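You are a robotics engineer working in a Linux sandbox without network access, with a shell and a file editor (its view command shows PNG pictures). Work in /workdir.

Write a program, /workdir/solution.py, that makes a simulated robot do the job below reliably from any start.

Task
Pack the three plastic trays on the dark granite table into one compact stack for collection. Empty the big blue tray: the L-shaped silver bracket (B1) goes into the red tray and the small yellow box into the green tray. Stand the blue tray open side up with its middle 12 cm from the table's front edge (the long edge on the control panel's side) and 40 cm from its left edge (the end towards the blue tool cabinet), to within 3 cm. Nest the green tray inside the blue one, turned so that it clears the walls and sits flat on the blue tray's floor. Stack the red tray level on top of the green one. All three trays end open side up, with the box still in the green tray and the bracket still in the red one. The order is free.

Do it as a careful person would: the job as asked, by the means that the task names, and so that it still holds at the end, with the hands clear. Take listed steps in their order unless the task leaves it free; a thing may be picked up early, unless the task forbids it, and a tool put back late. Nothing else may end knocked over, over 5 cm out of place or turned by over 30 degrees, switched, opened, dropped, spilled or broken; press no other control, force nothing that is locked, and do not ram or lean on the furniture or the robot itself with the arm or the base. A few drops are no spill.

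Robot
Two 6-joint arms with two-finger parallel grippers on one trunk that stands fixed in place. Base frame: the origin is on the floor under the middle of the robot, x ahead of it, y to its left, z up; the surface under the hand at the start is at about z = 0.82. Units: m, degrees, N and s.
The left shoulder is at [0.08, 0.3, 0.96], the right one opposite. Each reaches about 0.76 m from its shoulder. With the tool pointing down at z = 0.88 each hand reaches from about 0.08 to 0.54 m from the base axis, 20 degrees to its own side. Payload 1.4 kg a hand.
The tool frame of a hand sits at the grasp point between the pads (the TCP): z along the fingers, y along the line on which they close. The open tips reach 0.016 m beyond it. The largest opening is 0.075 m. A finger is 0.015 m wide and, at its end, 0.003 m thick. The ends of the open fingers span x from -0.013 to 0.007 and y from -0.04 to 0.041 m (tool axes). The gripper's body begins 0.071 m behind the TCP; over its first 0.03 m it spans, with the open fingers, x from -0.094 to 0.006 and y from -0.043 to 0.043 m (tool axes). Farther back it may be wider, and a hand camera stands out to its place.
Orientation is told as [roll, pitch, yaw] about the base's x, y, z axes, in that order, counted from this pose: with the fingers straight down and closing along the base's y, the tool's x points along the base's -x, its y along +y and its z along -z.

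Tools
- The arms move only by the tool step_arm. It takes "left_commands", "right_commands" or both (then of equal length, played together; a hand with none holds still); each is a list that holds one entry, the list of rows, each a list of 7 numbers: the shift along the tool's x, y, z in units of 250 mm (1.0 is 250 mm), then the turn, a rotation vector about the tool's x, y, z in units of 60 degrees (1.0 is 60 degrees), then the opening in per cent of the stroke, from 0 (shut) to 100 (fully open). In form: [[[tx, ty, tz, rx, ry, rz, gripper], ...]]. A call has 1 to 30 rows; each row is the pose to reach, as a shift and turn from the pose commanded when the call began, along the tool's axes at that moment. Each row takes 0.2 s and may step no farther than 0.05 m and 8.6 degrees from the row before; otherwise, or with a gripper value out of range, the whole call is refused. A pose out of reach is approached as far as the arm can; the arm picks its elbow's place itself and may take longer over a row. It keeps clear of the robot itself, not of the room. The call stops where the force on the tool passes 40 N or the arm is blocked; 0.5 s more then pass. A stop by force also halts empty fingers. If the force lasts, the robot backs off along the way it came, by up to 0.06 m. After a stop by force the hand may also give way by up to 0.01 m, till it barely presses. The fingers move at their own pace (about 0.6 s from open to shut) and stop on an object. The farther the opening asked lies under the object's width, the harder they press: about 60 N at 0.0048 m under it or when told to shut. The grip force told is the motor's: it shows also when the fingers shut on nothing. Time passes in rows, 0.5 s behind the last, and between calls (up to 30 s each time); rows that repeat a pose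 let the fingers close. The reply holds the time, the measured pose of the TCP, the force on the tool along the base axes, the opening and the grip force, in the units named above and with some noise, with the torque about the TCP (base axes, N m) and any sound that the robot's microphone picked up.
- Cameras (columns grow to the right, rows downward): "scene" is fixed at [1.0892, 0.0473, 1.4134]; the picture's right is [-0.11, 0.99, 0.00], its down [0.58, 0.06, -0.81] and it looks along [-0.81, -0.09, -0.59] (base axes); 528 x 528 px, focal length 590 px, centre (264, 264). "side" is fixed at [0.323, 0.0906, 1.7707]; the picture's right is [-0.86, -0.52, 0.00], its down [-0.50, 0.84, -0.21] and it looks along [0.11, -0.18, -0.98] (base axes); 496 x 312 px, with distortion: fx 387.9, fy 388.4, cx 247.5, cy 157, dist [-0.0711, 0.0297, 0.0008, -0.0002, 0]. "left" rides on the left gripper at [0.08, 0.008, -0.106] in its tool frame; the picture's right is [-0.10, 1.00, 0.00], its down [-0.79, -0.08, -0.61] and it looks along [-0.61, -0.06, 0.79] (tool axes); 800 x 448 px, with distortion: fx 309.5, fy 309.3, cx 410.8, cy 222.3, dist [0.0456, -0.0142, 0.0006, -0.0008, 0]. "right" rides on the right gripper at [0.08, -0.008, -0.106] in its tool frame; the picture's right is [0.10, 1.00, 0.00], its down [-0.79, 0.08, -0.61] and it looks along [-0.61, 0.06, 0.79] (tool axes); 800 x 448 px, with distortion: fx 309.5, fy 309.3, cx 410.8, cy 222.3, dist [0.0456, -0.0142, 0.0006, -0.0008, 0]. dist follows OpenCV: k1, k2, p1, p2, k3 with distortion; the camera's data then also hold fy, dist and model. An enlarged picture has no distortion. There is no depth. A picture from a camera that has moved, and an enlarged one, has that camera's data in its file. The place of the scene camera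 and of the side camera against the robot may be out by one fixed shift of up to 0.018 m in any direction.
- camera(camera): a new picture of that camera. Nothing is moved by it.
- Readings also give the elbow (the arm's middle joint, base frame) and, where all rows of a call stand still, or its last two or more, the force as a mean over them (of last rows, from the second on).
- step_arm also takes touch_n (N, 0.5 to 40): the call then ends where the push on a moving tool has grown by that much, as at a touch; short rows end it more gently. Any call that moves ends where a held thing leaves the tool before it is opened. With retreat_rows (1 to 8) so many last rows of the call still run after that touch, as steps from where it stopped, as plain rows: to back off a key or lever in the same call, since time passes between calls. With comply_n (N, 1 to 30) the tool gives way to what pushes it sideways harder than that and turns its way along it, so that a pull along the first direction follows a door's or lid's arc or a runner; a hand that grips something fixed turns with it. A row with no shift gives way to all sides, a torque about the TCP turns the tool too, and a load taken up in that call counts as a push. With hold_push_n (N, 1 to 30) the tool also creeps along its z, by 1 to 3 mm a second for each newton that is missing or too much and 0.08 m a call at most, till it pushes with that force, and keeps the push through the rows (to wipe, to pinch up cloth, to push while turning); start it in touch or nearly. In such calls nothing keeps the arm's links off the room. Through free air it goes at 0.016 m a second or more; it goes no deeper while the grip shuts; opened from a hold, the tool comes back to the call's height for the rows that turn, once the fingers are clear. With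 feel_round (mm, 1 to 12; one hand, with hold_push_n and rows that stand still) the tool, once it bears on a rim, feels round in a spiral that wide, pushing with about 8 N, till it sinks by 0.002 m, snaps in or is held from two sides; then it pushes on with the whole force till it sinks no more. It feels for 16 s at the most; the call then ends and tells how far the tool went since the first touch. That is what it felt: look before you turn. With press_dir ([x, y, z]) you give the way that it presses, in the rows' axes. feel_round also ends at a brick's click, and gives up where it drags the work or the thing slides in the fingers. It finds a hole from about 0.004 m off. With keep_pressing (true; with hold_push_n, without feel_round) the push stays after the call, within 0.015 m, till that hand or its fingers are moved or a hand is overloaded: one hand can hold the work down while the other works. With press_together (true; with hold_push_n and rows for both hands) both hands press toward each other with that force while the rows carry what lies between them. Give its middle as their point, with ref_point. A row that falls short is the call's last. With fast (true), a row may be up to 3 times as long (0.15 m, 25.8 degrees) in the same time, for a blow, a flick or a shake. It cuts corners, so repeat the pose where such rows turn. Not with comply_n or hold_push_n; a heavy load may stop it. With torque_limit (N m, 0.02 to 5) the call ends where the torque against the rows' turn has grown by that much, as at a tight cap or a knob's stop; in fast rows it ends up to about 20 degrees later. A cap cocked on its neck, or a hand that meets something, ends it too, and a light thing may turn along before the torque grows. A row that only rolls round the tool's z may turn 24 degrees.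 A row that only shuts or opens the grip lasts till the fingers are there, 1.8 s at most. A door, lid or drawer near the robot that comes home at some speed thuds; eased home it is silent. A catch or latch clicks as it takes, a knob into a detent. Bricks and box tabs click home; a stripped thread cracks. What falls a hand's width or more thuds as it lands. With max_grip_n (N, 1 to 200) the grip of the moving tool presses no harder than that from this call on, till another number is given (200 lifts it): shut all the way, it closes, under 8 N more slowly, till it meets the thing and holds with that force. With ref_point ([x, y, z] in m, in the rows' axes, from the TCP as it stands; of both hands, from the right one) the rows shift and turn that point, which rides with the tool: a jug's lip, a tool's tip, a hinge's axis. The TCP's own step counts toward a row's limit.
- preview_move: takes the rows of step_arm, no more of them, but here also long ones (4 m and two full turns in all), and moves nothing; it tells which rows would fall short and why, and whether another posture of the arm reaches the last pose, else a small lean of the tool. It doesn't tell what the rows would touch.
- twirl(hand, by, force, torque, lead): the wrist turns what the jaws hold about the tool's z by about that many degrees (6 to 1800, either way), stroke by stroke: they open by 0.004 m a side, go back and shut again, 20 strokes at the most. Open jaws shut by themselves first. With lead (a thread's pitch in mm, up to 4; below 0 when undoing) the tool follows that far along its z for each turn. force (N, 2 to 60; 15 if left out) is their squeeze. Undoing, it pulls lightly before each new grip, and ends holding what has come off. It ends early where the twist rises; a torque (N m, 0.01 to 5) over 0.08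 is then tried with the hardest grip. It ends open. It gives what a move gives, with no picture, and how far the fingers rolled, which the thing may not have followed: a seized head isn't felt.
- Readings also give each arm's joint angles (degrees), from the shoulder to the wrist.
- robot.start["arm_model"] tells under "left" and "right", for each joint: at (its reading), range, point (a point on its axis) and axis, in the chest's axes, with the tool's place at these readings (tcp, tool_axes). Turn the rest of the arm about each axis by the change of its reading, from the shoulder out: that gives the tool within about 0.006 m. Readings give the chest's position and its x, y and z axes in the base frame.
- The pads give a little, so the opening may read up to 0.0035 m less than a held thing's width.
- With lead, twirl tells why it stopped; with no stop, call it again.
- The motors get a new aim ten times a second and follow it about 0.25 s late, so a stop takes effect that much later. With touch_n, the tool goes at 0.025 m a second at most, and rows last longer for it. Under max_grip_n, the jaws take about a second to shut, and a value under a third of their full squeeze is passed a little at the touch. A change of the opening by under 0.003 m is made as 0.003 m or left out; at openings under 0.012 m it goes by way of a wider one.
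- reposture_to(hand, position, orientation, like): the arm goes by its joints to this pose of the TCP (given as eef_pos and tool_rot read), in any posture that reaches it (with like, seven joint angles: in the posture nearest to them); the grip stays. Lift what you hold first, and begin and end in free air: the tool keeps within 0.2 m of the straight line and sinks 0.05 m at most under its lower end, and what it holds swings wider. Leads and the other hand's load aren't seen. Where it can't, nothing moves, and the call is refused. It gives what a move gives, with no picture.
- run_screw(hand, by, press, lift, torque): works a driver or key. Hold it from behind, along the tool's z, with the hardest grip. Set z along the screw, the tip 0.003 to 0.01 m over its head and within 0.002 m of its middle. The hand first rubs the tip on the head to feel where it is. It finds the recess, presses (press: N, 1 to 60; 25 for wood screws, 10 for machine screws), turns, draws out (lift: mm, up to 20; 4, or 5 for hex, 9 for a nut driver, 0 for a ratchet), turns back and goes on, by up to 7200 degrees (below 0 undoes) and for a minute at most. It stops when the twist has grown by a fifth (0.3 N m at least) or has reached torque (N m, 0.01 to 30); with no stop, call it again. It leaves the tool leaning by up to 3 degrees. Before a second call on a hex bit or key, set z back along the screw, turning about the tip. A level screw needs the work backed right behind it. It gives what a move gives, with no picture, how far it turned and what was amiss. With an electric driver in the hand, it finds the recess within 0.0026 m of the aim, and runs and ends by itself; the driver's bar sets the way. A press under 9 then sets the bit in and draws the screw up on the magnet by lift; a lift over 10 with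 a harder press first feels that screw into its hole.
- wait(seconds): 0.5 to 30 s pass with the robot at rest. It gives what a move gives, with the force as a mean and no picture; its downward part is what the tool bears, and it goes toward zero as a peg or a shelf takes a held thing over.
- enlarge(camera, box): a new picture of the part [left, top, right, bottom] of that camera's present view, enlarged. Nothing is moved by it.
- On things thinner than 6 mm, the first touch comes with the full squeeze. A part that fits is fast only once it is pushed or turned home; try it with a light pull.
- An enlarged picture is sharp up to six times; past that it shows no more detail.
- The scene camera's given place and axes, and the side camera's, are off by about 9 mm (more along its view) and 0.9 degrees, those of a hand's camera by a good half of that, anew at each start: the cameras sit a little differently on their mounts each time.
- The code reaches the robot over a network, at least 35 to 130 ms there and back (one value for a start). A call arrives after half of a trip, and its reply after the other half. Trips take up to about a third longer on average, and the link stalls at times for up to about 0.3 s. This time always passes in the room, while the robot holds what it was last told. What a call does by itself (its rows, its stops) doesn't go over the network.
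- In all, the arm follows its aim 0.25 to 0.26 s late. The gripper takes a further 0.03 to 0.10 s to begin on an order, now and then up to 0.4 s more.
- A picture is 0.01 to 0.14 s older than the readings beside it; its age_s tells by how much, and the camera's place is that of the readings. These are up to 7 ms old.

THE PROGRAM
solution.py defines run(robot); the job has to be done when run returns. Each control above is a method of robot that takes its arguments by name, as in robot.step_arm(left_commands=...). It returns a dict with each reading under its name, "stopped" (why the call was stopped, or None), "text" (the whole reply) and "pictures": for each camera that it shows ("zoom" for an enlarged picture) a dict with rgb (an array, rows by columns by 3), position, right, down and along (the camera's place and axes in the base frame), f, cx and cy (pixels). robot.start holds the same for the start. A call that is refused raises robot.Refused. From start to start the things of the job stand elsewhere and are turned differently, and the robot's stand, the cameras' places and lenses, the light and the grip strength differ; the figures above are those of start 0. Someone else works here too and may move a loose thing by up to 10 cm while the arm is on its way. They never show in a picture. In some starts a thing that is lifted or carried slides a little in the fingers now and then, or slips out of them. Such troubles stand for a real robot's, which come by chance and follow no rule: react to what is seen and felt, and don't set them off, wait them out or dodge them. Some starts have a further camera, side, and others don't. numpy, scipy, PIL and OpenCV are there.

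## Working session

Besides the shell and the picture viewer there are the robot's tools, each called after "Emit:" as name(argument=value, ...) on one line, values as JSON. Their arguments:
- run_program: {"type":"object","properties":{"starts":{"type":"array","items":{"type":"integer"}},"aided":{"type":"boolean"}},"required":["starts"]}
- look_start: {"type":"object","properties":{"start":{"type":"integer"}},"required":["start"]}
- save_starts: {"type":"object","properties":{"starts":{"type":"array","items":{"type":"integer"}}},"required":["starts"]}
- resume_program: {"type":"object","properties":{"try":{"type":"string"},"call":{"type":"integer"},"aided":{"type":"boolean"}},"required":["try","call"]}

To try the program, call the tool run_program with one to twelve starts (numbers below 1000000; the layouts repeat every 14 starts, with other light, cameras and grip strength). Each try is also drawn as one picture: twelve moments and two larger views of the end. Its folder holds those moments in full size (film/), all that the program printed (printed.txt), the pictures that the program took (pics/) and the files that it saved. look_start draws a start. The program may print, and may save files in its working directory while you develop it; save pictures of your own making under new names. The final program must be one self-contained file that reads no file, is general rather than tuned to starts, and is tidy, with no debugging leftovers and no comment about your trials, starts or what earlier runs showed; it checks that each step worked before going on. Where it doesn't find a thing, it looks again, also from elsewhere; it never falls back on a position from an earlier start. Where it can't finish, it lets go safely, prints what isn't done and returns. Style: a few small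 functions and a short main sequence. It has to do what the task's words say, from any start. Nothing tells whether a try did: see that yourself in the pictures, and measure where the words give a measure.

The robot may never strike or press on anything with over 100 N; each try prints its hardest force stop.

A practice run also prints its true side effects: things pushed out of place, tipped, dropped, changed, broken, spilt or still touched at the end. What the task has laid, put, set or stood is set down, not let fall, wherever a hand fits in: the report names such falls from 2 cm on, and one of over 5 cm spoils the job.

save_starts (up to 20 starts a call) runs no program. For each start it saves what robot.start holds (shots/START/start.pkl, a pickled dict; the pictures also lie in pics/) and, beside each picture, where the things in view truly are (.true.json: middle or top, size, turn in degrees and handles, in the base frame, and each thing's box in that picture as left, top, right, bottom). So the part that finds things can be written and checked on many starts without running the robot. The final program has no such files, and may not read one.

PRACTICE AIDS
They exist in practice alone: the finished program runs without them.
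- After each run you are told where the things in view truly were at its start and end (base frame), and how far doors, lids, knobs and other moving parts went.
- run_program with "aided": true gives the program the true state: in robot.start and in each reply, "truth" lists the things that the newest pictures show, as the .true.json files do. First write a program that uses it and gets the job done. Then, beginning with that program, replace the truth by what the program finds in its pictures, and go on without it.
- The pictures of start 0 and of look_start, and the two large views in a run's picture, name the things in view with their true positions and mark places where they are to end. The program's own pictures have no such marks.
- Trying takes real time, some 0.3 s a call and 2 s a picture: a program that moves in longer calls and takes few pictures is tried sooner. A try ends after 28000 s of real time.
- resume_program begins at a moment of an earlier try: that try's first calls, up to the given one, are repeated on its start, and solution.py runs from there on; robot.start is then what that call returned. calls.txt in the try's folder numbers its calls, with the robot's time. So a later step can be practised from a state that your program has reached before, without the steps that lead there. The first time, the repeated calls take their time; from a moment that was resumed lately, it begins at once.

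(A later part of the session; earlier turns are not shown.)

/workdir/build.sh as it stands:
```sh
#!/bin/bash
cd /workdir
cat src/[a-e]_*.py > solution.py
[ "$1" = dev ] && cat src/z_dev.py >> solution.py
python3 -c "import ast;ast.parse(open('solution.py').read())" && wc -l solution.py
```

```bash
cd /workdir && ./build.sh && awk 'length>120' solution.py; grep -nE "log\(|TRUTH|truth|open\(|pickle|imwrite|start [0-9]|trial|earlier" solution.py; python3 -m pyflakes solution.py 2>&1 | head; cp solution.py cand_037.py; cat src/a_geometry.py
```

```text
1389 solution.py
516:            image = cv2.GaussianBlur(np.log(each.image.mean(2) + 20), (0, 0), blur)
528:    image = np.log(view.image.mean(2) + 20)
python3.13: No module named pyflakes
"""Packs the three trays into one stack: blue at its place, green nested in it, red on top.

Lengths are in metres and angles in radians. A pose is a 4 x 4 matrix in the base frame.
The pose of a thing is that of the middle of its underside, with x along its long side.
"""
import collections
import contextlib
import copy
import itertools

import cv2
import numpy as np
from scipy.spatial.distance import cdist
from scipy.spatial.transform import Rotation

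DEG = np.pi / 180
FROM_FRONT, FROM_LEFT = 0.12, 0.40       # the blue tray's place on the table
TABLE_Z, BEVEL = 0.82, 0.004             # the table's top, and the width of the bevel round it
ATTEMPTS = 14                            # five moves if nothing goes wrong
WALL, FLOOR = 0.003, 0.004               # thickness of a tray's walls and floor
LEAST_CONTENTS = 0.0003                  # square metres that a thing in a tray covers at the least
STROKE = 0.075
LEAST_ELBOW = 22 * DEG                   # a straighter arm cannot be steered well
JOINT_SLACK = np.radians([0.2, 0.65, 0.3, 0.3, 0.25, 0.35])      # how far friction holds each joint back
TOOL_DOWN = np.diag([-1.0, 1.0, -1.0])

# One finger in the tool frame, with y counted outward from its pad.
FINGER_INNER = np.array([[5, 0, 16], [-6.4, 0, 13], [-15.4, 0, 3], [-25.3, 0, -12], [-35.5, 0, -28]]) / 1000
FINGER_OUTER = np.array([[6, 2.5, 16], [6.7, 4.1, 6], [5, 7.4, -5], [7, 12.1, -25], [6.4, 21.5, -45]]) / 1000
FINGER_ROOT = np.array([[7, 27, -66], [-60, 0, -66], [-60, 27, -66]]) / 1000
PAD = np.array([-3, 0, 6]) / 1000
BODY = np.array(list(itertools.product((-100, 100), (-60, 60), (-70, -260)))) / 1000
PALM = np.array([[7, -75, -62], [7, 75, -62], [7, 75, -100], [7, -75, -100]]) / 1000

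# The bracket's top face about its centre of mass, and its holes (x, y, radius).
BRACKET_CONTOUR = np.array([[-23, -17], [37, -17], [37, 1], [-1, 1], [-1, 29], [-23, 29]]) / 1000
BRACKET_HOLES = np.array([[-12, -8, 5], [27, -9, 3], [-12, 18, 3]]) / 1000

# How many pixels each round of a fit searches to either side of an outline.
WIDE_FIT = (50, 40, 25, 15, 8, 5, 3, 3)
CLOSE_FIT = (8, 8, 5, 3, 3)


class Unfinished(Exception):
    """The job cannot be carried on."""


class Slipped(Exception):
    """The thing is no longer in the fingers."""


# ---------------------------------------------------------------- poses

def turn(vector):
    return cv2.Rodrigues(np.asarray(vector, float))[0]


def pose_at(position, rotation=np.eye(3)):
    pose = np.eye(4)
    pose[:3, :3], pose[:3, 3] = rotation, position
    return pose


def level_pose(position, yaw=0.0):
    return pose_at(position, turn([0, 0, yaw]))


def raised(pose, height):
    return pose_at([0, 0, height]) @ pose


def shifted(pose, yaw, distance):
    return pose_at([distance * np.cos(yaw), distance * np.sin(yaw), 0]) @ pose


def with_height(pose, z):
    return raised(pose, z - pose[2, 3])


def transform(pose, points):
    return points @ pose[:3, :3].T + pose[:3, 3]


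def local(pose, points):
    return (points - pose[:3, 3]) @ pose[:3, :3]


def nudged(pose, step):
    """The pose shifted by step[:3] and turned about its own origin by step[3:]."""
    return pose_at(pose[:3, 3] + step[:3], turn(step[3:]) @ pose[:3, :3])


def difference(pose, origin):
    """The step that nudges origin onto pose."""
    rotation = Rotation.from_matrix(pose[:3, :3] @ origin[:3, :3].T)
    return np.r_[pose[:3, 3] - origin[:3, 3], rotation.as_rotvec()]


def yaw_of(pose):
    return np.arctan2(pose[1, 0], pose[0, 0])


def tilt_of(pose):
    return np.arccos(np.clip(pose[2, 2], -1, 1))


def apart(a, b):
    """Level distance between two poses."""
    return np.linalg.norm(a[:2, 3] - b[:2, 3])


def off_by(pose, goal):
    """The level miss between two poses, with a turn counted by what it does to a tray's wall."""
    step = difference(pose, goal)
    return max(np.linalg.norm(step[:2]), 0.06 * np.linalg.norm(step[3:]))


def doubt(across, height, tilt, yaw):
    """Standard deviations of a pose, from millimetres and degrees."""
    return np.r_[np.array([across, across, height]) / 1000, np.array([tilt, tilt, yaw]) * DEG]
```

Emit:
run_program(starts=[65,66,67,68,69,70,71,72,73,74,75,76])

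```text
start 65: the program ran to its end; ended at 204 s after 134 calls; force stops 0; side effects: none; picture: runs/037_start65/film.png
truly, at the start (base frame, m): angle bracket middle [0.604, 0.083, 0.831], turned -90.0 degrees; reject tray middle [0.518, 0.272, 0.837], turned -157.0 degrees; stylus box middle [0.601, -0.007, 0.832], turned 0.0 degrees; pass tray middle [0.46, -0.193, 0.837], turned 14.0 degrees; incoming tray middle [0.571, 0.055, 0.834], turned -90.0 degrees; granite table middle [0.95, -0.43, 0.755], turned -90.0 degrees; program dial middle [0.64, -0.294, 0.852], turned to 0.0 degrees (shut 0.0, open 150.0); speed dial middle [0.64, -0.228, 0.852], turned to 75.0 degrees (shut 0.0, open 150.0); minus y key middle [0.646, -0.378, 0.847], slid to -0.0 (shut 0.0, open 0.003); minus x key middle [0.676, -0.348, 0.847], slid to -0.0 (shut 0.0, open 0.003); plus x key middle [0.676, -0.408, 0.847], slid to -0.0 (shut 0.0, open 0.003); down key middle [0.654, -0.454, 0.847], slid to -0.0 (shut 0.0, open 0.003); back light switch middle [0.706, -0.29, 0.846], turned to -11.0 degrees (shut -11.0, open 11.0); dome light switch middle [0.706, -0.255, 0.846], turned to -11.0 degrees (shut -11.0, open 11.0); plus y key middle [0.706, -0.378, 0.847], slid to -0.0 (shut 0.0, open 0.003); ring light switch middle [0.706, -0.22, 0.846], turned to 11.0 degrees (shut -11.0, open 11.0)
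truly, at the end (base frame, m): angle bracket middle [0.474, 0.0, 0.87], turned -45.0 degrees; reject tray middle [0.462, 0.004, 0.876], turned 180.0 degrees; stylus box middle [0.464, 0.004, 0.836], turned 90.0 degrees; pass tray middle [0.462, 0.003, 0.841], turned 90.0 degrees; incoming tray middle [0.463, 0.002, 0.834], turned -90.0 degrees; granite table middle [0.95, -0.43, 0.755], turned -90.0 degrees; program dial middle [0.64, -0.294, 0.852], turned to 0.0 degrees (shut 0.0, open 150.0); minus y key middle [0.646, -0.378, 0.847], slid to -0.0 (shut 0.0, open 0.003); speed dial middle [0.64, -0.228, 0.852], turned to 75.0 degrees (shut 0.0, open 150.0); down key middle [0.654, -0.454, 0.847], slid to -0.0 (shut 0.0, open 0.003); minus x key middle [0.676, -0.348, 0.847], slid to -0.0 (shut 0.0, open 0.003); plus x key middle [0.676, -0.408, 0.847], slid to -0.0 (shut 0.0, open 0.003); park key middle [0.654, -0.5, 0.847], slid to -0.0 (shut 0.0, open 0.003); run key middle [0.654, -0.54, 0.847], slid to -0.0 (shut 0.0, open 0.003); plus y key middle [0.706, -0.378, 0.847], slid to -0.0 (shut 0.0, open 0.003); back light switch middle [0.706, -0.29, 0.846], turned to -11.0 degrees (shut -11.0, open 11.0)
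truly, parts that move: program dial turns from 0 (shut) to 150 (open) degrees: 0 at the start, 0 to 0 on the way, 0 at the end; speed dial turns from 0 (shut) to 150 (open) degrees: 75 at the start, 75 to 75 on the way, 75 at the end; minus y key slides from 0 (shut) to 3 (open) mm: -0 at the start, -0 to -0 on the way, -0 at the end; minus x key slides from 0 (shut) to 3 (open) mm: -0 at the start, -0 to -0 on the way, -0 at the end; plus x key slides from 0 (shut) to 3 (open) mm: -0 at the start, -0 to -0 on the way, -0 at the end; down key slides from 0 (shut) to 3 (open) mm: -0 at the start, -0 to -0 on the way, -0 at the end; back light switch turns from -11 (shut) to 11 (open) degrees: -11 at the start, -11 to -11 on the way, -11 at the end; dome light switch turns from -11 (shut) to 11 (open) degrees: -11 at the start, -11 to -11 on the way, -11 at the end
The trays are stacked, with the box in the green one and the bracket in the red one.

start 66: the program ran to its end; ended at 229 s after 167 calls; force stops 0; side effects: none; picture: runs/037_start66/film.png
truly, at the start (base frame, m): angle bracket middle [0.589, 0.063, 0.831], turned -90.0 degrees; reject tray middle [0.51, 0.28, 0.837], turned 69.0 degrees; stylus box middle [0.586, -0.027, 0.832], turned 0.0 degrees; pass tray middle [0.466, -0.184, 0.837], turned 128.0 degrees; incoming tray middle [0.556, 0.035, 0.834], turned -90.0 degrees; granite table middle [0.9, -0.38, 0.755], turned -90.0 degrees; program dial middle [0.59, -0.244, 0.852], turned to 0.0 degrees (shut 0.0, open 150.0); minus y key middle [0.596, -0.328, 0.847], slid to -0.0 (shut 0.0, open 0.003); speed dial middle [0.59, -0.178, 0.852], turned to 75.0 degrees (shut 0.0, open 150.0); minus x key middle [0.626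, -0.298, 0.847], slid to -0.0 (shut 0.0, open 0.003); down key middle [0.604, -0.404, 0.847], slid to -0.0 (shut 0.0, open 0.003); plus x key middle [0.626, -0.358, 0.847], slid to -0.0 (shut 0.0, open 0.003); park key middle [0.604, -0.45, 0.847], slid to -0.0 (shut 0.0, open 0.003); plus y key middle [0.656, -0.328, 0.847], slid to -0.0 (shut 0.0, open 0.003); back light switch middle [0.656, -0.24, 0.846], turned to -11.0 degrees (shut -11.0, open 11.0); up key middle [0.651, -0.404, 0.847], slid to -0.0 (shut 0.0, open 0.003)
truly, at the end (base frame, m): angle bracket middle [0.42, 0.044, 0.87], turned -88.0 degrees; reject tray middle [0.413, 0.056, 0.876], turned 3.0 degrees; stylus box middle [0.411, 0.055, 0.836], turned 2.0 degrees; pass tray middle [0.411, 0.056, 0.841], turned 93.0 degrees; incoming tray middle [0.413, 0.054, 0.834], turned -89.0 degrees; granite table middle [0.9, -0.38, 0.755], turned -90.0 degrees; minus y key middle [0.596, -0.328, 0.847], slid to -0.0 (shut 0.0, open 0.003); down key middle [0.604, -0.404, 0.847], slid to -0.0 (shut 0.0, open 0.003); program dial middle [0.59, -0.244, 0.852], turned to 0.0 degrees (shut 0.0, open 150.0); park key middle [0.604, -0.45, 0.847], slid to -0.0 (shut 0.0, open 0.003); plus x key middle [0.626, -0.358, 0.847], slid to -0.0 (shut 0.0, open 0.003); minus x key middle [0.626, -0.298, 0.847], slid to -0.0 (shut 0.0, open 0.003); run key middle [0.604, -0.49, 0.847], slid to -0.0 (shut 0.0, open 0.003); speed dial middle [0.59, -0.178, 0.852], turned to 75.0 degrees (shut 0.0, open 150.0); up key middle [0.651, -0.404, 0.847], slid to -0.0 (shut 0.0, open 0.003); plus y key middle [0.656, -0.328, 0.847], slid to -0.0 (shut 0.0, open 0.003)
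truly, parts that move: program dial turns from 0 (shut) to 150 (open) degrees: 0 at the start, 0 to 0 on the way, 0 at the end; minus y key slides from 0 (shut) to 3 (open) mm: -0 at the start, -0 to -0 on the way, -0 at the end; speed dial turns from 0 (shut) to 150 (open) degrees: 75 at the start, 75 to 75 on the way, 75 at the end; minus x key slides from 0 (shut) to 3 (open) mm: -0 at the start, -0 to -0 on the way, -0 at the end; down key slides from 0 (shut) to 3 (open) mm: -0 at the start, -0 to -0 on the way, -0 at the end; plus x key slides from 0 (shut) to 3 (open) mm: -0 at the start, -0 to -0 on the way, -0 at the end; park key slides from 0 (shut) to 3 (open) mm: -0 at the start, -0 to -0 on the way, -0 at the end; plus y key slides from 0 (shut) to 3 (open) mm: -0 at the start, -0 to -0 on the way, -0 at the end
The trays are stacked, with the box in the green one and the bracket in the red one.

start 67: the program ran to its end; ended at 216 s after 140 calls; force stops 0; side effects: none; picture: runs/037_start67/film.png
truly, at the start (base frame, m): angle bracket middle [0.61, -0.004, 0.831], turned -90.0 degrees; reject tray middle [0.556, 0.221, 0.837], turned 133.0 degrees; stylus box middle [0.607, -0.094, 0.832], turned 0.0 degrees; pass tray middle [0.478, -0.22, 0.837], turned -147.0 degrees; incoming tray middle [0.577, -0.032, 0.834], turned -90.0 degrees; granite table middle [0.95, -0.43, 0.755], turned -90.0 degrees; program dial middle [0.64, -0.294, 0.852], turned to 0.0 degrees (shut 0.0, open 150.0); speed dial middle [0.64, -0.228, 0.852], turned to 75.0 degrees (shut 0.0, open 150.0); minus y key middle [0.646, -0.378, 0.847], slid to -0.0 (shut 0.0, open 0.003); minus x key middle [0.676, -0.348, 0.847], slid to -0.0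 (shut 0.0, open 0.003); down key middle [0.654, -0.454, 0.847], slid to -0.0 (shut 0.0, open 0.003); plus x key middle [0.676, -0.408, 0.847], slid to -0.0 (shut 0.0, open 0.003); back light switch middle [0.706, -0.29, 0.846], turned to -11.0 degrees (shut -11.0, open 11.0); dome light switch middle [0.706, -0.255, 0.846], turned to -11.0 degrees (shut -11.0, open 11.0); ring light switch middle [0.706, -0.22, 0.846], turned to 11.0 degrees (shut -11.0, open 11.0); run key middle [0.654, -0.54, 0.847], slid to -0.0 (shut 0.0, open 0.003)
truly, at the end (base frame, m): angle bracket middle [0.469, 0.02, 0.87], turned 42.0 degrees; reject tray middle [0.466, 0.007, 0.876], turned 179.0 degrees; stylus box middle [0.47, 0.006, 0.836], turned 89.0 degrees; pass tray middle [0.468, 0.006, 0.841], turned -91.0 degrees; incoming tray middle [0.467, 0.004, 0.834], turned -90.0 degrees; granite table middle [0.95, -0.43, 0.755], turned -90.0 degrees; minus y key middle [0.646, -0.378, 0.847], slid to -0.0 (shut 0.0, open 0.003); program dial middle [0.64, -0.294, 0.852], turned to 0.0 degrees (shut 0.0, open 150.0); down key middle [0.654, -0.454, 0.847], slid to -0.0 (shut 0.0, open 0.003); speed dial middle [0.64, -0.228, 0.852], turned to 75.0 degrees (shut 0.0, open 150.0); minus x key middle [0.676, -0.348, 0.847], slid to -0.0 (shut 0.0, open 0.003); plus x key middle [0.676, -0.408, 0.847], slid to -0.0 (shut 0.0, open 0.003); park key middle [0.654, -0.5, 0.847], slid to -0.0 (shut 0.0, open 0.003); run key middle [0.654, -0.54, 0.847], slid to -0.0 (shut 0.0, open 0.003); plus y key middle [0.706, -0.378, 0.847], slid to -0.0 (shut 0.0, open 0.003); up key middle [0.701, -0.454, 0.847], slid to -0.0 (shut 0.0, open 0.003)
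truly, parts that move: program dial turns from 0 (shut) to 150 (open) degrees: 0 at the start, 0 to 0 on the way, 0 at the end; speed dial turns from 0 (shut) to 150 (open) degrees: 75 at the start, 75 to 75 on the way, 75 at the end; minus y key slides from 0 (shut) to 3 (open) mm: -0 at the start, -0 to -0 on the way, -0 at the end; minus x key slides from 0 (shut) to 3 (open) mm: -0 at the start, -0 to -0 on the way, -0 at the end; down key slides from 0 (shut) to 3 (open) mm: -0 at the start, -0 to -0 on the way, -0 at the end; plus x key slides from 0 (shut) to 3 (open) mm: -0 at the start, -0 to -0 on the way, -0 at the end; back light switch turns from -11 (shut) to 11 (open) degrees: -11 at the start, -11 to -11 on the way, -11 at the end; dome light switch turns from -11 (shut) to 11 (open) degrees: -11 at the start, -11 to -11 on the way, -11 at the end
The trays are stacked, with the box in the green one and the bracket in the red one.

start 68: the program ran to its end; ended at 204 s after 139 calls; force stops 0; side effects: none; picture: runs/037_start68/film.png
truly, at the start (base frame, m): angle bracket middle [0.601, -0.067, 0.831], turned -90.0 degrees; reject tray middle [0.545, 0.174, 0.837], turned -18.0 degrees; stylus box middle [0.598, -0.157, 0.832], turned 0.0 degrees; pass tray middle [0.511, -0.319, 0.837], turned 0.0 degrees; incoming tray middle [0.568, -0.095, 0.834], turned -90.0 degrees; granite table middle [1.0, -0.48, 0.755], turned -90.0 degrees; speed dial middle [0.69, -0.278, 0.852], turned to 75.0 degrees (shut 0.0, open 150.0); program dial middle [0.69, -0.344, 0.852], turned to 0.0 degrees (shut 0.0, open 150.0); minus y key middle [0.696, -0.428, 0.847], slid to -0.0 (shut 0.0, open 0.003); minus x key middle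 [0.726, -0.398, 0.847], slid to -0.0 (shut 0.0, open 0.003); dome light switch middle [0.756, -0.305, 0.846], turned to -11.0 degrees (shut -11.0, open 11.0); ring light switch middle [0.756, -0.27, 0.846], turned to 11.0 degrees (shut -11.0, open 11.0); back light switch middle [0.756, -0.34, 0.846], turned to -11.0 degrees (shut -11.0, open 11.0); plus x key middle [0.726, -0.458, 0.847], slid to -0.0 (shut 0.0, open 0.003); down key middle [0.704, -0.504, 0.847], slid to -0.0 (shut 0.0, open 0.003); plus y key middle [0.756, -0.428, 0.847], slid to -0.0 (shut 0.0, open 0.003)
truly, at the end (base frame, m): angle bracket middle [0.53, -0.054, 0.87], turned -89.0 degrees; reject tray middle [0.515, -0.047, 0.876], turned 0.0 degrees; stylus box middle [0.515, -0.043, 0.836], turned 89.0 degrees; pass tray middle [0.514, -0.046, 0.841], turned 90.0 degrees; incoming tray middle [0.512, -0.047, 0.834], turned -90.0 degrees; granite table middle [1.0, -0.48, 0.755], turned -90.0 degrees; program dial middle [0.69, -0.344, 0.852], turned to 0.0 degrees (shut 0.0, open 150.0); speed dial middle [0.69, -0.278, 0.852], turned to 75.0 degrees (shut 0.0, open 150.0); minus y key middle [0.696, -0.428, 0.847], slid to -0.0 (shut 0.0, open 0.003); minus x key middle [0.726, -0.398, 0.847], slid to -0.0 (shut 0.0, open 0.003); down key middle [0.704, -0.504, 0.847], slid to -0.0 (shut 0.0, open 0.003); plus x key middle [0.726, -0.458, 0.847], slid to -0.0 (shut 0.0, open 0.003); park key middle [0.704, -0.55, 0.847], slid to -0.0 (shut 0.0, open 0.003); back light switch middle [0.756, -0.34, 0.846], turned to -11.0 degrees (shut -11.0, open 11.0); dome light switch middle [0.756, -0.305, 0.846], turned to -11.0 degrees (shut -11.0, open 11.0); plus y key middle [0.756, -0.428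, 0.847], slid to -0.0 (shut 0.0, open 0.003)
truly, parts that move: speed dial turns from 0 (shut) to 150 (open) degrees: 75 at the start, 75 to 75 on the way, 75 at the end; program dial turns from 0 (shut) to 150 (open) degrees: 0 at the start, 0 to 0 on the way, 0 at the end; minus y key slides from 0 (shut) to 3 (open) mm: -0 at the start, -0 to -0 on the way, -0 at the end; minus x key slides from 0 (shut) to 3 (open) mm: -0 at the start, -0 to -0 on the way, -0 at the end; dome light switch turns from -11 (shut) to 11 (open) degrees: -11 at the start, -11 to -11 on the way, -11 at the end; ring light switch turns from -11 (shut) to 11 (open) degrees: 11 at the start, 11 to 11 on the way, 11 at the end; back light switch turns from -11 (shut) to 11 (open) degrees: -11 at the start, -11 to -11 on the way, -11 at the end; plus x key slides from 0 (shut) to 3 (open) mm: -0 at the start, -0 to -0 on the way, -0 at the end
The trays are stacked, with the box in the green one and the bracket in the red one.

start 69: the program ran to its end; ended at 201 s after 139 calls; force stops 0; side effects: none; picture: runs/037_start69/film.png
truly, at the start (base frame, m): angle bracket middle [0.619, 0.044, 0.831], turned -90.0 degrees; reject tray middle [0.528, 0.302, 0.837], turned -29.0 degrees; stylus box middle [0.616, -0.046, 0.832], turned 0.0 degrees; pass tray middle [0.529, -0.184, 0.837], turned 87.0 degrees; incoming tray middle [0.586, 0.016, 0.834], turned -90.0 degrees; granite table middle [0.95, -0.43, 0.755], turned -90.0 degrees; program dial middle [0.64, -0.294, 0.852], turned to 0.0 degrees (shut 0.0, open 150.0); speed dial middle [0.64, -0.228, 0.852], turned to 75.0 degrees (shut 0.0, open 150.0); minus y key middle [0.646, -0.378, 0.847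], slid to -0.0 (shut 0.0, open 0.003); minus x key middle [0.676, -0.348, 0.847], slid to -0.0 (shut 0.0, open 0.003); down key middle [0.654, -0.454, 0.847], slid to -0.0 (shut 0.0, open 0.003); plus x key middle [0.676, -0.408, 0.847], slid to -0.0 (shut 0.0, open 0.003); back light switch middle [0.706, -0.29, 0.846], turned to -11.0 degrees (shut -11.0, open 11.0); dome light switch middle [0.706, -0.255, 0.846], turned to -11.0 degrees (shut -11.0, open 11.0); plus y key middle [0.706, -0.378, 0.847], slid to -0.0 (shut 0.0, open 0.003); ring light switch middle [0.706, -0.22, 0.846], turned to 11.0 degrees (shut -11.0, open 11.0)
truly, at the end (base frame, m): angle bracket middle [0.474, 0.014, 0.87], turned 46.0 degrees; reject tray middle [0.47, 0.002, 0.876], turned 0.0 degrees; stylus box middle [0.471, 0.001, 0.836], turned -1.0 degrees; pass tray middle [0.468, 0.003, 0.841], turned 89.0 degrees; incoming tray middle [0.465, 0.002, 0.834], turned -90.0 degrees; granite table middle [0.95, -0.43, 0.755], turned -90.0 degrees; minus y key middle [0.646, -0.378, 0.847], slid to -0.0 (shut 0.0, open 0.003); program dial middle [0.64, -0.294, 0.852], turned to 0.0 degrees (shut 0.0, open 150.0); down key middle [0.654, -0.454, 0.847], slid to -0.0 (shut 0.0, open 0.003); speed dial middle [0.64, -0.228, 0.852], turned to 75.0 degrees (shut 0.0, open 150.0); minus x key middle [0.676, -0.348, 0.847], slid to -0.0 (shut 0.0, open 0.003); plus x key middle [0.676, -0.408, 0.847], slid to -0.0 (shut 0.0, open 0.003); park key middle [0.654, -0.5, 0.847], slid to -0.0 (shut 0.0, open 0.003); run key middle [0.654, -0.54, 0.847], slid to -0.0 (shut 0.0, open 0.003); plus y key middle [0.706, -0.378, 0.847], slid to -0.0 (shut 0.0, open 0.003); up key middle [0.701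, -0.454, 0.847], slid to -0.0 (shut 0.0, open 0.003)
truly, parts that move: program dial turns from 0 (shut) to 150 (open) degrees: 0 at the start, 0 to 0 on the way, 0 at the end; speed dial turns from 0 (shut) to 150 (open) degrees: 75 at the start, 75 to 75 on the way, 75 at the end; minus y key slides from 0 (shut) to 3 (open) mm: -0 at the start, -0 to -0 on the way, -0 at the end; minus x key slides from 0 (shut) to 3 (open) mm: -0 at the start, -0 to -0 on the way, -0 at the end; down key slides from 0 (shut) to 3 (open) mm: -0 at the start, -0 to -0 on the way, -0 at the end; plus x key slides from 0 (shut) to 3 (open) mm: -0 at the start, -0 to -0 on the way, -0 at the end; back light switch turns from -11 (shut) to 11 (open) degrees: -11 at the start, -11 to -11 on the way, -11 at the end; dome light switch turns from -11 (shut) to 11 (open) degrees: -11 at the start, -11 to -11 on the way, -11 at the end
The trays are stacked, with the box in the green one and the bracket in the red one.

start 70: the program ran to its end; ended at 294 s after 179 calls; force stops 0; side effects: none; picture: runs/037_start70/film.png
truly, at the start (base frame, m): angle bracket middle [0.606, 0.075, 0.831], turned -90.0 degrees; reject tray middle [0.486, 0.229, 0.837], turned -9.0 degrees; stylus box middle [0.603, -0.015, 0.832], turned 0.0 degrees; pass tray middle [0.466, -0.227, 0.837], turned -148.0 degrees; incoming tray middle [0.573, 0.047, 0.834], turned -90.0 degrees; granite table middle [1.0, -0.43, 0.755], turned -90.0 degrees; program dial middle [0.69, -0.294, 0.852], turned to 0.0 degrees (shut 0.0, open 150.0); speed dial middle [0.69, -0.228, 0.852], turned to 75.0 degrees (shut 0.0, open 150.0); minus y key middle [0.696, -0.378, 0.847], slid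 to -0.0 (shut 0.0, open 0.003); minus x key middle [0.726, -0.348, 0.847], slid to -0.0 (shut 0.0, open 0.003); down key middle [0.704, -0.454, 0.847], slid to -0.0 (shut 0.0, open 0.003); plus x key middle [0.726, -0.408, 0.847], slid to -0.0 (shut 0.0, open 0.003); back light switch middle [0.756, -0.29, 0.846], turned to -11.0 degrees (shut -11.0, open 11.0); dome light switch middle [0.756, -0.255, 0.846], turned to -11.0 degrees (shut -11.0, open 11.0); park key middle [0.704, -0.5, 0.847], slid to -0.0 (shut 0.0, open 0.003); plus y key middle [0.756, -0.378, 0.847], slid to -0.0 (shut 0.0, open 0.003)
truly, at the end (base frame, m): angle bracket middle [0.53, -0.032, 0.87], turned -34.0 degrees; reject tray middle [0.519, 0.002, 0.876], turned 1.0 degrees; stylus box middle [0.522, 0.008, 0.836], turned 91.0 degrees; pass tray middle [0.518, 0.004, 0.841], turned -89.0 degrees; incoming tray middle [0.521, 0.004, 0.834], turned -90.0 degrees; granite table middle [1.0, -0.43, 0.755], turned -90.0 degrees; minus y key middle [0.696, -0.378, 0.847], slid to -0.0 (shut 0.0, open 0.003); program dial middle [0.69, -0.294, 0.852], turned to 0.0 degrees (shut 0.0, open 150.0); down key middle [0.704, -0.454, 0.847], slid to -0.0 (shut 0.0, open 0.003); speed dial middle [0.69, -0.228, 0.852], turned to 75.0 degrees (shut 0.0, open 150.0); minus x key middle [0.726, -0.348, 0.847], slid to -0.0 (shut 0.0, open 0.003); park key middle [0.704, -0.5, 0.847], slid to -0.0 (shut 0.0, open 0.003); plus x key middle [0.726, -0.408, 0.847], slid to -0.0 (shut 0.0, open 0.003); run key middle [0.704, -0.54, 0.847], slid to -0.0 (shut 0.0, open 0.003); plus y key middle [0.756, -0.378, 0.847], slid to -0.0 (shut 0.0, open 0.003); up key middle [0.751, -0.454, 0.847], slid to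 -0.0 (shut 0.0, open 0.003)
truly, parts that move: program dial turns from 0 (shut) to 150 (open) degrees: 0 at the start, 0 to 0 on the way, 0 at the end; speed dial turns from 0 (shut) to 150 (open) degrees: 75 at the start, 75 to 75 on the way, 75 at the end; minus y key slides from 0 (shut) to 3 (open) mm: -0 at the start, -0 to -0 on the way, -0 at the end; minus x key slides from 0 (shut) to 3 (open) mm: -0 at the start, -0 to -0 on the way, -0 at the end; down key slides from 0 (shut) to 3 (open) mm: -0 at the start, -0 to -0 on the way, -0 at the end; plus x key slides from 0 (shut) to 3 (open) mm: -0 at the start, -0 to -0 on the way, -0 at the end; back light switch turns from -11 (shut) to 11 (open) degrees: -11 at the start, -11 to -11 on the way, -11 at the end; dome light switch turns from -11 (shut) to 11 (open) degrees: -11 at the start, -11 to -11 on the way, -11 at the end
The bracket slipped out of the fingers.
The trays are stacked, with the box in the green one and the bracket in the red one.

start 71: the program ran to its end; ended at 206 s after 139 calls; force stops 0; side effects: none; picture: runs/037_start71/film.png
truly, at the start (base frame, m): angle bracket middle [0.579, -0.063, 0.831], turned -90.0 degrees; reject tray middle [0.52, 0.172, 0.837], turned -131.0 degrees; stylus box middle [0.576, -0.153, 0.832], turned 0.0 degrees; pass tray middle [0.449, -0.338, 0.837], turned 16.0 degrees; incoming tray middle [0.546, -0.091, 0.834], turned -90.0 degrees; granite table middle [0.95, -0.48, 0.755], turned -90.0 degrees; speed dial middle [0.64, -0.278, 0.852], turned to 75.0 degrees (shut 0.0, open 150.0); program dial middle [0.64, -0.344, 0.852], turned to 0.0 degrees (shut 0.0, open 150.0); minus y key middle [0.646, -0.428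, 0.847], slid to -0.0 (shut 0.0, open 0.003); minus x key middle [0.676, -0.398, 0.847], slid to -0.0 (shut 0.0, open 0.003); dome light switch middle [0.706, -0.305, 0.846], turned to -11.0 degrees (shut -11.0, open 11.0); back light switch middle [0.706, -0.34, 0.846], turned to -11.0 degrees (shut -11.0, open 11.0); ring light switch middle [0.706, -0.27, 0.846], turned to 11.0 degrees (shut -11.0, open 11.0); plus x key middle [0.676, -0.458, 0.847], slid to -0.0 (shut 0.0, open 0.003); down key middle [0.654, -0.504, 0.847], slid to -0.0 (shut 0.0, open 0.003); plus y key middle [0.706, -0.428, 0.847], slid to -0.0 (shut 0.0, open 0.003)
truly, at the end (base frame, m): angle bracket middle [0.476, -0.056, 0.87], turned -88.0 degrees; reject tray middle [0.468, -0.045, 0.876], turned 180.0 degrees; stylus box middle [0.47, -0.046, 0.836], turned 89.0 degrees; pass tray middle [0.468, -0.043, 0.841], turned 90.0 degrees; incoming tray middle [0.465, -0.046, 0.834], turned -90.0 degrees; granite table middle [0.95, -0.48, 0.755], turned -90.0 degrees; program dial middle [0.64, -0.344, 0.852], turned to 0.0 degrees (shut 0.0, open 150.0); speed dial middle [0.64, -0.278, 0.852], turned to 75.0 degrees (shut 0.0, open 150.0); minus y key middle [0.646, -0.428, 0.847], slid to -0.0 (shut 0.0, open 0.003); minus x key middle [0.676, -0.398, 0.847], slid to -0.0 (shut 0.0, open 0.003); down key middle [0.654, -0.504, 0.847], slid to -0.0 (shut 0.0, open 0.003); plus x key middle [0.676, -0.458, 0.847], slid to -0.0 (shut 0.0, open 0.003); back light switch middle [0.706, -0.34, 0.846], turned to -11.0 degrees (shut -11.0, open 11.0); park key middle [0.654, -0.55, 0.847], slid to -0.0 (shut 0.0, open 0.003); dome light switch middle [0.706, -0.305, 0.846], turned to -11.0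 degrees (shut -11.0, open 11.0); plus y key middle [0.706, -0.428, 0.847], slid to -0.0 (shut 0.0, open 0.003)
truly, parts that move: speed dial turns from 0 (shut) to 150 (open) degrees: 75 at the start, 75 to 75 on the way, 75 at the end; program dial turns from 0 (shut) to 150 (open) degrees: 0 at the start, 0 to 0 on the way, 0 at the end; minus y key slides from 0 (shut) to 3 (open) mm: -0 at the start, -0 to -0 on the way, -0 at the end; minus x key slides from 0 (shut) to 3 (open) mm: -0 at the start, -0 to -0 on the way, -0 at the end; dome light switch turns from -11 (shut) to 11 (open) degrees: -11 at the start, -11 to -11 on the way, -11 at the end; back light switch turns from -11 (shut) to 11 (open) degrees: -11 at the start, -11 to -11 on the way, -11 at the end; ring light switch turns from -11 (shut) to 11 (open) degrees: 11 at the start, 11 to 11 on the way, 11 at the end; plus x key slides from 0 (shut) to 3 (open) mm: -0 at the start, -0 to -0 on the way, -0 at the end
The trays are stacked, with the box in the green one and the bracket in the red one.

start 72: the program ran to its end; ended at 205 s after 132 calls; force stops 0; side effects: none; picture: runs/037_start72/film.png
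truly, at the start (base frame, m): angle bracket middle [0.622, 0.064, 0.831], turned -90.0 degrees; reject tray middle [0.524, 0.265, 0.837], turned -160.0 degrees; stylus box middle [0.619, -0.026, 0.832], turned 0.0 degrees; pass tray middle [0.531, -0.204, 0.837], turned 117.0 degrees; incoming tray middle [0.589, 0.036, 0.834], turned -90.0 degrees; granite table middle [1.0, -0.43, 0.755], turned -90.0 degrees; program dial middle [0.69, -0.294, 0.852], turned to 0.0 degrees (shut 0.0, open 150.0); speed dial middle [0.69, -0.228, 0.852], turned to 75.0 degrees (shut 0.0, open 150.0); minus y key middle [0.696, -0.378, 0.847], slid to -0.0 (shut 0.0, open 0.003); minus x key middle [0.726, -0.348, 0.847], slid to -0.0 (shut 0.0, open 0.003); plus x key middle [0.726, -0.408, 0.847], slid to -0.0 (shut 0.0, open 0.003); back light switch middle [0.756, -0.29, 0.846], turned to -11.0 degrees (shut -11.0, open 11.0); dome light switch middle [0.756, -0.255, 0.846], turned to -11.0 degrees (shut -11.0, open 11.0); park key middle [0.704, -0.5, 0.847], slid to -0.0 (shut 0.0, open 0.003); plus y key middle [0.756, -0.378, 0.847], slid to -0.0 (shut 0.0, open 0.003); ring light switch middle [0.756, -0.22, 0.846], turned to 11.0 degrees (shut -11.0, open 11.0)
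truly, at the end (base frame, m): angle bracket middle [0.532, -0.008, 0.87], turned -88.0 degrees; reject tray middle [0.519, 0.0, 0.876], turned 180.0 degrees; stylus box middle [0.517, 0.001, 0.836], turned -1.0 degrees; pass tray middle [0.516, 0.002, 0.841], turned 90.0 degrees; incoming tray middle [0.514, -0.001, 0.834], turned -90.0 degrees; granite table middle [1.0, -0.43, 0.755], turned -90.0 degrees; program dial middle [0.69, -0.294, 0.852], turned to 0.0 degrees (shut 0.0, open 150.0); minus y key middle [0.696, -0.378, 0.847], slid to -0.0 (shut 0.0, open 0.003); down key middle [0.704, -0.454, 0.847], slid to -0.0 (shut 0.0, open 0.003); speed dial middle [0.69, -0.228, 0.852], turned to 75.0 degrees (shut 0.0, open 150.0); minus x key middle [0.726, -0.348, 0.847], slid to -0.0 (shut 0.0, open 0.003); plus x key middle [0.726, -0.408, 0.847], slid to -0.0 (shut 0.0, open 0.003); park key middle [0.704, -0.5, 0.847], slid to -0.0 (shut 0.0, open 0.003); run key middle [0.704, -0.54, 0.847], slid to -0.0 (shut 0.0, open 0.003); plus y key middle [0.756, -0.378, 0.847], slid to -0.0 (shut 0.0, open 0.003); up key middle [0.751, -0.454, 0.847], slid to -0.0 (shut 0.0, open 0.003)
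truly, parts that move: program dial turns from 0 (shut) to 150 (open) degrees: 0 at the start, 0 to 0 on the way, 0 at the end; speed dial turns from 0 (shut) to 150 (open) degrees: 75 at the start, 75 to 75 on the way, 75 at the end; minus y key slides from 0 (shut) to 3 (open) mm: -0 at the start, -0 to -0 on the way, -0 at the end; minus x key slides from 0 (shut) to 3 (open) mm: -0 at the start, -0 to -0 on the way, -0 at the end; plus x key slides from 0 (shut) to 3 (open) mm: -0 at the start, -0 to -0 on the way, -0 at the end; back light switch turns from -11 (shut) to 11 (open) degrees: -11 at the start, -11 to -11 on the way, -11 at the end; dome light switch turns from -11 (shut) to 11 (open) degrees: -11 at the start, -11 to -11 on the way, -11 at the end; park key slides from 0 (shut) to 3 (open) mm: -0 at the start, -0 to -0 on the way, -0 at the end
The trays are stacked, with the box in the green one and the bracket in the red one.

start 73: the program ran to its end; ended at 212 s after 145 calls; force stops 0; side effects: none; picture: runs/037_start73/film.png
truly, at the start (base frame, m): angle bracket middle [0.624, 0.011, 0.831], turned -90.0 degrees; reject tray middle [0.493, 0.28, 0.837], turned 39.0 degrees; stylus box middle [0.621, -0.079, 0.832], turned 0.0 degrees; pass tray middle [0.487, -0.226, 0.837], turned -33.0 degrees; incoming tray middle [0.591, -0.017, 0.834], turned -90.0 degrees; granite table middle [0.95, -0.43, 0.755], turned -90.0 degrees; program dial middle [0.64, -0.294, 0.852], turned to 0.0 degrees (shut 0.0, open 150.0); speed dial middle [0.64, -0.228, 0.852], turned to 75.0 degrees (shut 0.0, open 150.0); minus y key middle [0.646, -0.378, 0.847], slid to -0.0 (shut 0.0, open 0.003); minus x key middle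 [0.676, -0.348, 0.847], slid to -0.0 (shut 0.0, open 0.003); back light switch middle [0.706, -0.29, 0.846], turned to -11.0 degrees (shut -11.0, open 11.0); dome light switch middle [0.706, -0.255, 0.846], turned to -11.0 degrees (shut -11.0, open 11.0); ring light switch middle [0.706, -0.22, 0.846], turned to 11.0 degrees (shut -11.0, open 11.0); run key middle [0.654, -0.54, 0.847], slid to -0.0 (shut 0.0, open 0.003); print key middle [0.701, -0.54, 0.847], slid to -0.0 (shut 0.0, open 0.003); styli drawer middle [0.561, 0.106, 0.552], slid to 0.0 (shut 0.0, open 0.4)
truly, at the end (base frame, m): angle bracket middle [0.479, 0.0, 0.87], turned -47.0 degrees; reject tray middle [0.467, 0.003, 0.876], turned -1.0 degrees; stylus box middle [0.467, 0.004, 0.836], turned -46.0 degrees; pass tray middle [0.466, 0.005, 0.841], turned -90.0 degrees; incoming tray middle [0.463, 0.003, 0.834], turned -90.0 degrees; granite table middle [0.95, -0.43, 0.755], turned -90.0 degrees; minus y key middle [0.646, -0.378, 0.847], slid to -0.0 (shut 0.0, open 0.003); program dial middle [0.64, -0.294, 0.852], turned to 0.0 degrees (shut 0.0, open 150.0); down key middle [0.654, -0.454, 0.847], slid to -0.0 (shut 0.0, open 0.003); speed dial middle [0.64, -0.228, 0.852], turned to 75.0 degrees (shut 0.0, open 150.0); plus x key middle [0.676, -0.408, 0.847], slid to -0.0 (shut 0.0, open 0.003); minus x key middle [0.676, -0.348, 0.847], slid to -0.0 (shut 0.0, open 0.003); park key middle [0.654, -0.5, 0.847], slid to -0.0 (shut 0.0, open 0.003); run key middle [0.654, -0.54, 0.847], slid to -0.0 (shut 0.0, open 0.003); plus y key middle [0.706, -0.378, 0.847], slid to -0.0 (shut 0.0, open 0.003); up key middle [0.701, -0.454, 0.847], slid to -0.0 (shut 0.0, open 0.003)
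truly, parts that move: program dial turns from 0 (shut) to 150 (open) degrees: 0 at the start, 0 to 0 on the way, 0 at the end; speed dial turns from 0 (shut) to 150 (open) degrees: 75 at the start, 75 to 75 on the way, 75 at the end; minus y key slides from 0 (shut) to 3 (open) mm: -0 at the start, -0 to -0 on the way, -0 at the end; minus x key slides from 0 (shut) to 3 (open) mm: -0 at the start, -0 to -0 on the way, -0 at the end; back light switch turns from -11 (shut) to 11 (open) degrees: -11 at the start, -11 to -11 on the way, -11 at the end; dome light switch turns from -11 (shut) to 11 (open) degrees: -11 at the start, -11 to -11 on the way, -11 at the end; ring light switch turns from -11 (shut) to 11 (open) degrees: 11 at the start, 11 to 11 on the way, 11 at the end; run key slides from 0 (shut) to 3 (open) mm: -0 at the start, -0 to -0 on the way, -0 at the end
The trays are stacked, with the box in the green one and the bracket in the red one.

start 74: the program ran to its end; ended at 211 s after 139 calls; force stops 0; side effects: none; picture: runs/037_start74/film.png
truly, at the start (base frame, m): angle bracket middle [0.63, -0.027, 0.831], turned -90.0 degrees; reject tray middle [0.551, 0.176, 0.837], turned 65.0 degrees; stylus box middle [0.627, -0.117, 0.832], turned 0.0 degrees; pass tray middle [0.509, -0.337, 0.837], turned 38.0 degrees; incoming tray middle [0.597, -0.055, 0.834], turned -90.0 degrees; granite table middle [1.0, -0.48, 0.755], turned -90.0 degrees; speed dial middle [0.69, -0.278, 0.852], turned to 75.0 degrees (shut 0.0, open 150.0); program dial middle [0.69, -0.344, 0.852], turned to 0.0 degrees (shut 0.0, open 150.0); minus y key middle [0.696, -0.428, 0.847], slid to -0.0 (shut 0.0, open 0.003); minus x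 key middle [0.726, -0.398, 0.847], slid to -0.0 (shut 0.0, open 0.003); dome light switch middle [0.756, -0.305, 0.846], turned to -11.0 degrees (shut -11.0, open 11.0); ring light switch middle [0.756, -0.27, 0.846], turned to 11.0 degrees (shut -11.0, open 11.0); back light switch middle [0.756, -0.34, 0.846], turned to -11.0 degrees (shut -11.0, open 11.0); plus x key middle [0.726, -0.458, 0.847], slid to -0.0 (shut 0.0, open 0.003); down key middle [0.704, -0.504, 0.847], slid to -0.0 (shut 0.0, open 0.003); plus y key middle [0.756, -0.428, 0.847], slid to -0.0 (shut 0.0, open 0.003)
truly, at the end (base frame, m): angle bracket middle [0.512, -0.06, 0.87], turned 178.0 degrees; reject tray middle [0.52, -0.05, 0.876], turned 0.0 degrees; stylus box middle [0.519, -0.046, 0.836], turned 44.0 degrees; pass tray middle [0.519, -0.046, 0.841], turned 90.0 degrees; incoming tray middle [0.518, -0.049, 0.834], turned -90.0 degrees; granite table middle [1.0, -0.48, 0.755], turned -90.0 degrees; program dial middle [0.69, -0.344, 0.852], turned to 0.0 degrees (shut 0.0, open 150.0); minus y key middle [0.696, -0.428, 0.847], slid to -0.0 (shut 0.0, open 0.003); speed dial middle [0.69, -0.278, 0.852], turned to 75.0 degrees (shut 0.0, open 150.0); minus x key middle [0.726, -0.398, 0.847], slid to -0.0 (shut 0.0, open 0.003); down key middle [0.704, -0.504, 0.847], slid to -0.0 (shut 0.0, open 0.003); plus x key middle [0.726, -0.458, 0.847], slid to -0.0 (shut 0.0, open 0.003); park key middle [0.704, -0.55, 0.847], slid to -0.0 (shut 0.0, open 0.003); back light switch middle [0.756, -0.34, 0.846], turned to -11.0 degrees (shut -11.0, open 11.0); plus y key middle [0.756, -0.428, 0.847], slid to -0.0 (shut 0.0, open 0.003); dome light switch middle [0.756, -0.305,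 0.846], turned to -11.0 degrees (shut -11.0, open 11.0)
truly, parts that move: speed dial turns from 0 (shut) to 150 (open) degrees: 75 at the start, 75 to 75 on the way, 75 at the end; program dial turns from 0 (shut) to 150 (open) degrees: 0 at the start, 0 to 0 on the way, 0 at the end; minus y key slides from 0 (shut) to 3 (open) mm: -0 at the start, -0 to -0 on the way, -0 at the end; minus x key slides from 0 (shut) to 3 (open) mm: -0 at the start, -0 to -0 on the way, -0 at the end; dome light switch turns from -11 (shut) to 11 (open) degrees: -11 at the start, -11 to -11 on the way, -11 at the end; ring light switch turns from -11 (shut) to 11 (open) degrees: 11 at the start, 11 to 11 on the way, 11 at the end; back light switch turns from -11 (shut) to 11 (open) degrees: -11 at the start, -11 to -11 on the way, -11 at the end; plus x key slides from 0 (shut) to 3 (open) mm: -0 at the start, -0 to -0 on the way, -0 at the end
The trays are stacked, with the box in the green one and the bracket in the red one.

start 75: the program ran to its end; ended at 228 s after 163 calls; force stops 0; side effects: none; picture: runs/037_start75/film.png
truly, at the start (base frame, m): angle bracket middle [0.578, 0.076, 0.831], turned -90.0 degrees; reject tray middle [0.463, 0.262, 0.837], turned -129.0 degrees; stylus box middle [0.575, -0.014, 0.832], turned 0.0 degrees; pass tray middle [0.437, -0.248, 0.837], turned -44.0 degrees; incoming tray middle [0.545, 0.048, 0.834], turned -90.0 degrees; granite table middle [0.95, -0.38, 0.755], turned -90.0 degrees; program dial middle [0.64, -0.244, 0.852], turned to 0.0 degrees (shut 0.0, open 150.0); minus y key middle [0.646, -0.328, 0.847], slid to -0.0 (shut 0.0, open 0.003); speed dial middle [0.64, -0.178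, 0.852], turned to 75.0 degrees (shut 0.0, open 150.0); down key middle [0.654, -0.404, 0.847], slid to -0.0 (shut 0.0, open 0.003); minus x key middle [0.676, -0.298, 0.847], slid to -0.0 (shut 0.0, open 0.003); plus x key middle [0.676, -0.358, 0.847], slid to -0.0 (shut 0.0, open 0.003); park key middle [0.654, -0.45, 0.847], slid to -0.0 (shut 0.0, open 0.003); plus y key middle [0.706, -0.328, 0.847], slid to -0.0 (shut 0.0, open 0.003); back light switch middle [0.706, -0.24, 0.846], turned to -11.0 degrees (shut -11.0, open 11.0); run key middle [0.654, -0.49, 0.847], slid to -0.0 (shut 0.0, open 0.003)
truly, at the end (base frame, m): angle bracket middle [0.465, 0.045, 0.87], turned -134.0 degrees; reject tray middle [0.465, 0.055, 0.876], turned 180.0 degrees; stylus box middle [0.465, 0.055, 0.836], turned -46.0 degrees; pass tray middle [0.465, 0.054, 0.841], turned -90.0 degrees; incoming tray middle [0.465, 0.052, 0.834], turned -90.0 degrees; granite table middle [0.95, -0.38, 0.755], turned -90.0 degrees; minus y key middle [0.646, -0.328, 0.847], slid to -0.0 (shut 0.0, open 0.003); down key middle [0.654, -0.404, 0.847], slid to -0.0 (shut 0.0, open 0.003); park key middle [0.654, -0.45, 0.847], slid to -0.0 (shut 0.0, open 0.003); program dial middle [0.64, -0.244, 0.852], turned to 0.0 degrees (shut 0.0, open 150.0); run key middle [0.654, -0.49, 0.847], slid to -0.0 (shut 0.0, open 0.003); plus x key middle [0.676, -0.358, 0.847], slid to -0.0 (shut 0.0, open 0.003); minus x key middle [0.676, -0.298, 0.847], slid to -0.0 (shut 0.0, open 0.003); up key middle [0.701, -0.404, 0.847], slid to -0.0 (shut 0.0, open 0.003); speed dial middle [0.64, -0.178, 0.852], turned to 75.0 degrees (shut 0.0, open 150.0); zero key middle [0.701, -0.45, 0.847], slid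 to -0.0 (shut 0.0, open 0.003)
truly, parts that move: program dial turns from 0 (shut) to 150 (open) degrees: 0 at the start, 0 to 0 on the way, 0 at the end; minus y key slides from 0 (shut) to 3 (open) mm: -0 at the start, -0 to -0 on the way, -0 at the end; speed dial turns from 0 (shut) to 150 (open) degrees: 75 at the start, 75 to 75 on the way, 75 at the end; down key slides from 0 (shut) to 3 (open) mm: -0 at the start, -0 to -0 on the way, -0 at the end; minus x key slides from 0 (shut) to 3 (open) mm: -0 at the start, -0 to -0 on the way, -0 at the end; plus x key slides from 0 (shut) to 3 (open) mm: -0 at the start, -0 to -0 on the way, -0 at the end; park key slides from 0 (shut) to 3 (open) mm: -0 at the start, -0 to -0 on the way, -0 at the end; plus y key slides from 0 (shut) to 3 (open) mm: -0 at the start, -0 to -0 on the way, -0 at the end
The green tray slipped out of the fingers.
The trays are stacked, with the box in the green one and the bracket in the red one.

start 76: the program ran to its end; ended at 213 s after 135 calls; force stops 0; side effects: none; picture: runs/037_start76/film.png
truly, at the start (base frame, m): angle bracket middle [0.632, -0.025, 0.831], turned -90.0 degrees; reject tray middle [0.499, 0.166, 0.837], turned 124.0 degrees; stylus box middle [0.629, -0.115, 0.832], turned 0.0 degrees; pass tray middle [0.518, -0.331, 0.837], turned 20.0 degrees; incoming tray middle [0.599, -0.053, 0.834], turned -90.0 degrees; granite table middle [0.95, -0.48, 0.755], turned -90.0 degrees; speed dial middle [0.64, -0.278, 0.852], turned to 75.0 degrees (shut 0.0, open 150.0); program dial middle [0.64, -0.344, 0.852], turned to 0.0 degrees (shut 0.0, open 150.0); minus y key middle [0.646, -0.428, 0.847], slid to -0.0 (shut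 0.0, open 0.003); minus x key middle [0.676, -0.398, 0.847], slid to -0.0 (shut 0.0, open 0.003); dome light switch middle [0.706, -0.305, 0.846], turned to -11.0 degrees (shut -11.0, open 11.0); ring light switch middle [0.706, -0.27, 0.846], turned to 11.0 degrees (shut -11.0, open 11.0); back light switch middle [0.706, -0.34, 0.846], turned to -11.0 degrees (shut -11.0, open 11.0); plus x key middle [0.676, -0.458, 0.847], slid to -0.0 (shut 0.0, open 0.003); down key middle [0.654, -0.504, 0.847], slid to -0.0 (shut 0.0, open 0.003); plus y key middle [0.706, -0.428, 0.847], slid to -0.0 (shut 0.0, open 0.003)
truly, at the end (base frame, m): angle bracket middle [0.459, -0.048, 0.87], turned 135.0 degrees; reject tray middle [0.471, -0.046, 0.876], turned 0.0 degrees; stylus box middle [0.472, -0.045, 0.836], turned 44.0 degrees; pass tray middle [0.47, -0.045, 0.841], turned 90.0 degrees; incoming tray middle [0.471, -0.046, 0.834], turned -91.0 degrees; granite table middle [0.95, -0.48, 0.755], turned -90.0 degrees; program dial middle [0.64, -0.344, 0.852], turned to 0.0 degrees (shut 0.0, open 150.0); minus y key middle [0.646, -0.428, 0.847], slid to -0.0 (shut 0.0, open 0.003); speed dial middle [0.64, -0.278, 0.852], turned to 75.0 degrees (shut 0.0, open 150.0); minus x key middle [0.676, -0.398, 0.847], slid to -0.0 (shut 0.0, open 0.003); down key middle [0.654, -0.504, 0.847], slid to -0.0 (shut 0.0, open 0.003); plus x key middle [0.676, -0.458, 0.847], slid to -0.0 (shut 0.0, open 0.003); park key middle [0.654, -0.55, 0.847], slid to -0.0 (shut 0.0, open 0.003); back light switch middle [0.706, -0.34, 0.846], turned to -11.0 degrees (shut -11.0, open 11.0); plus y key middle [0.706, -0.428, 0.847], slid to -0.0 (shut 0.0, open 0.003); dome light switch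 middle [0.706, -0.305, 0.846], turned to -11.0 degrees (shut -11.0, open 11.0)
truly, parts that move: speed dial turns from 0 (shut) to 150 (open) degrees: 75 at the start, 75 to 75 on the way, 75 at the end; program dial turns from 0 (shut) to 150 (open) degrees: 0 at the start, 0 to 0 on the way, 0 at the end; minus y key slides from 0 (shut) to 3 (open) mm: -0 at the start, -0 to -0 on the way, -0 at the end; minus x key slides from 0 (shut) to 3 (open) mm: -0 at the start, -0 to -0 on the way, -0 at the end; dome light switch turns from -11 (shut) to 11 (open) degrees: -11 at the start, -11 to -11 on the way, -11 at the end; ring light switch turns from -11 (shut) to 11 (open) degrees: 11 at the start, 11 to 11 on the way, 11 at the end; back light switch turns from -11 (shut) to 11 (open) degrees: -11 at the start, -11 to -11 on the way, -11 at the end; plus x key slides from 0 (shut) to 3 (open) mm: -0 at the start, -0 to -0 on the way, -0 at the end
The trays are stacked, with the box in the green one and the bracket in the red one.
```

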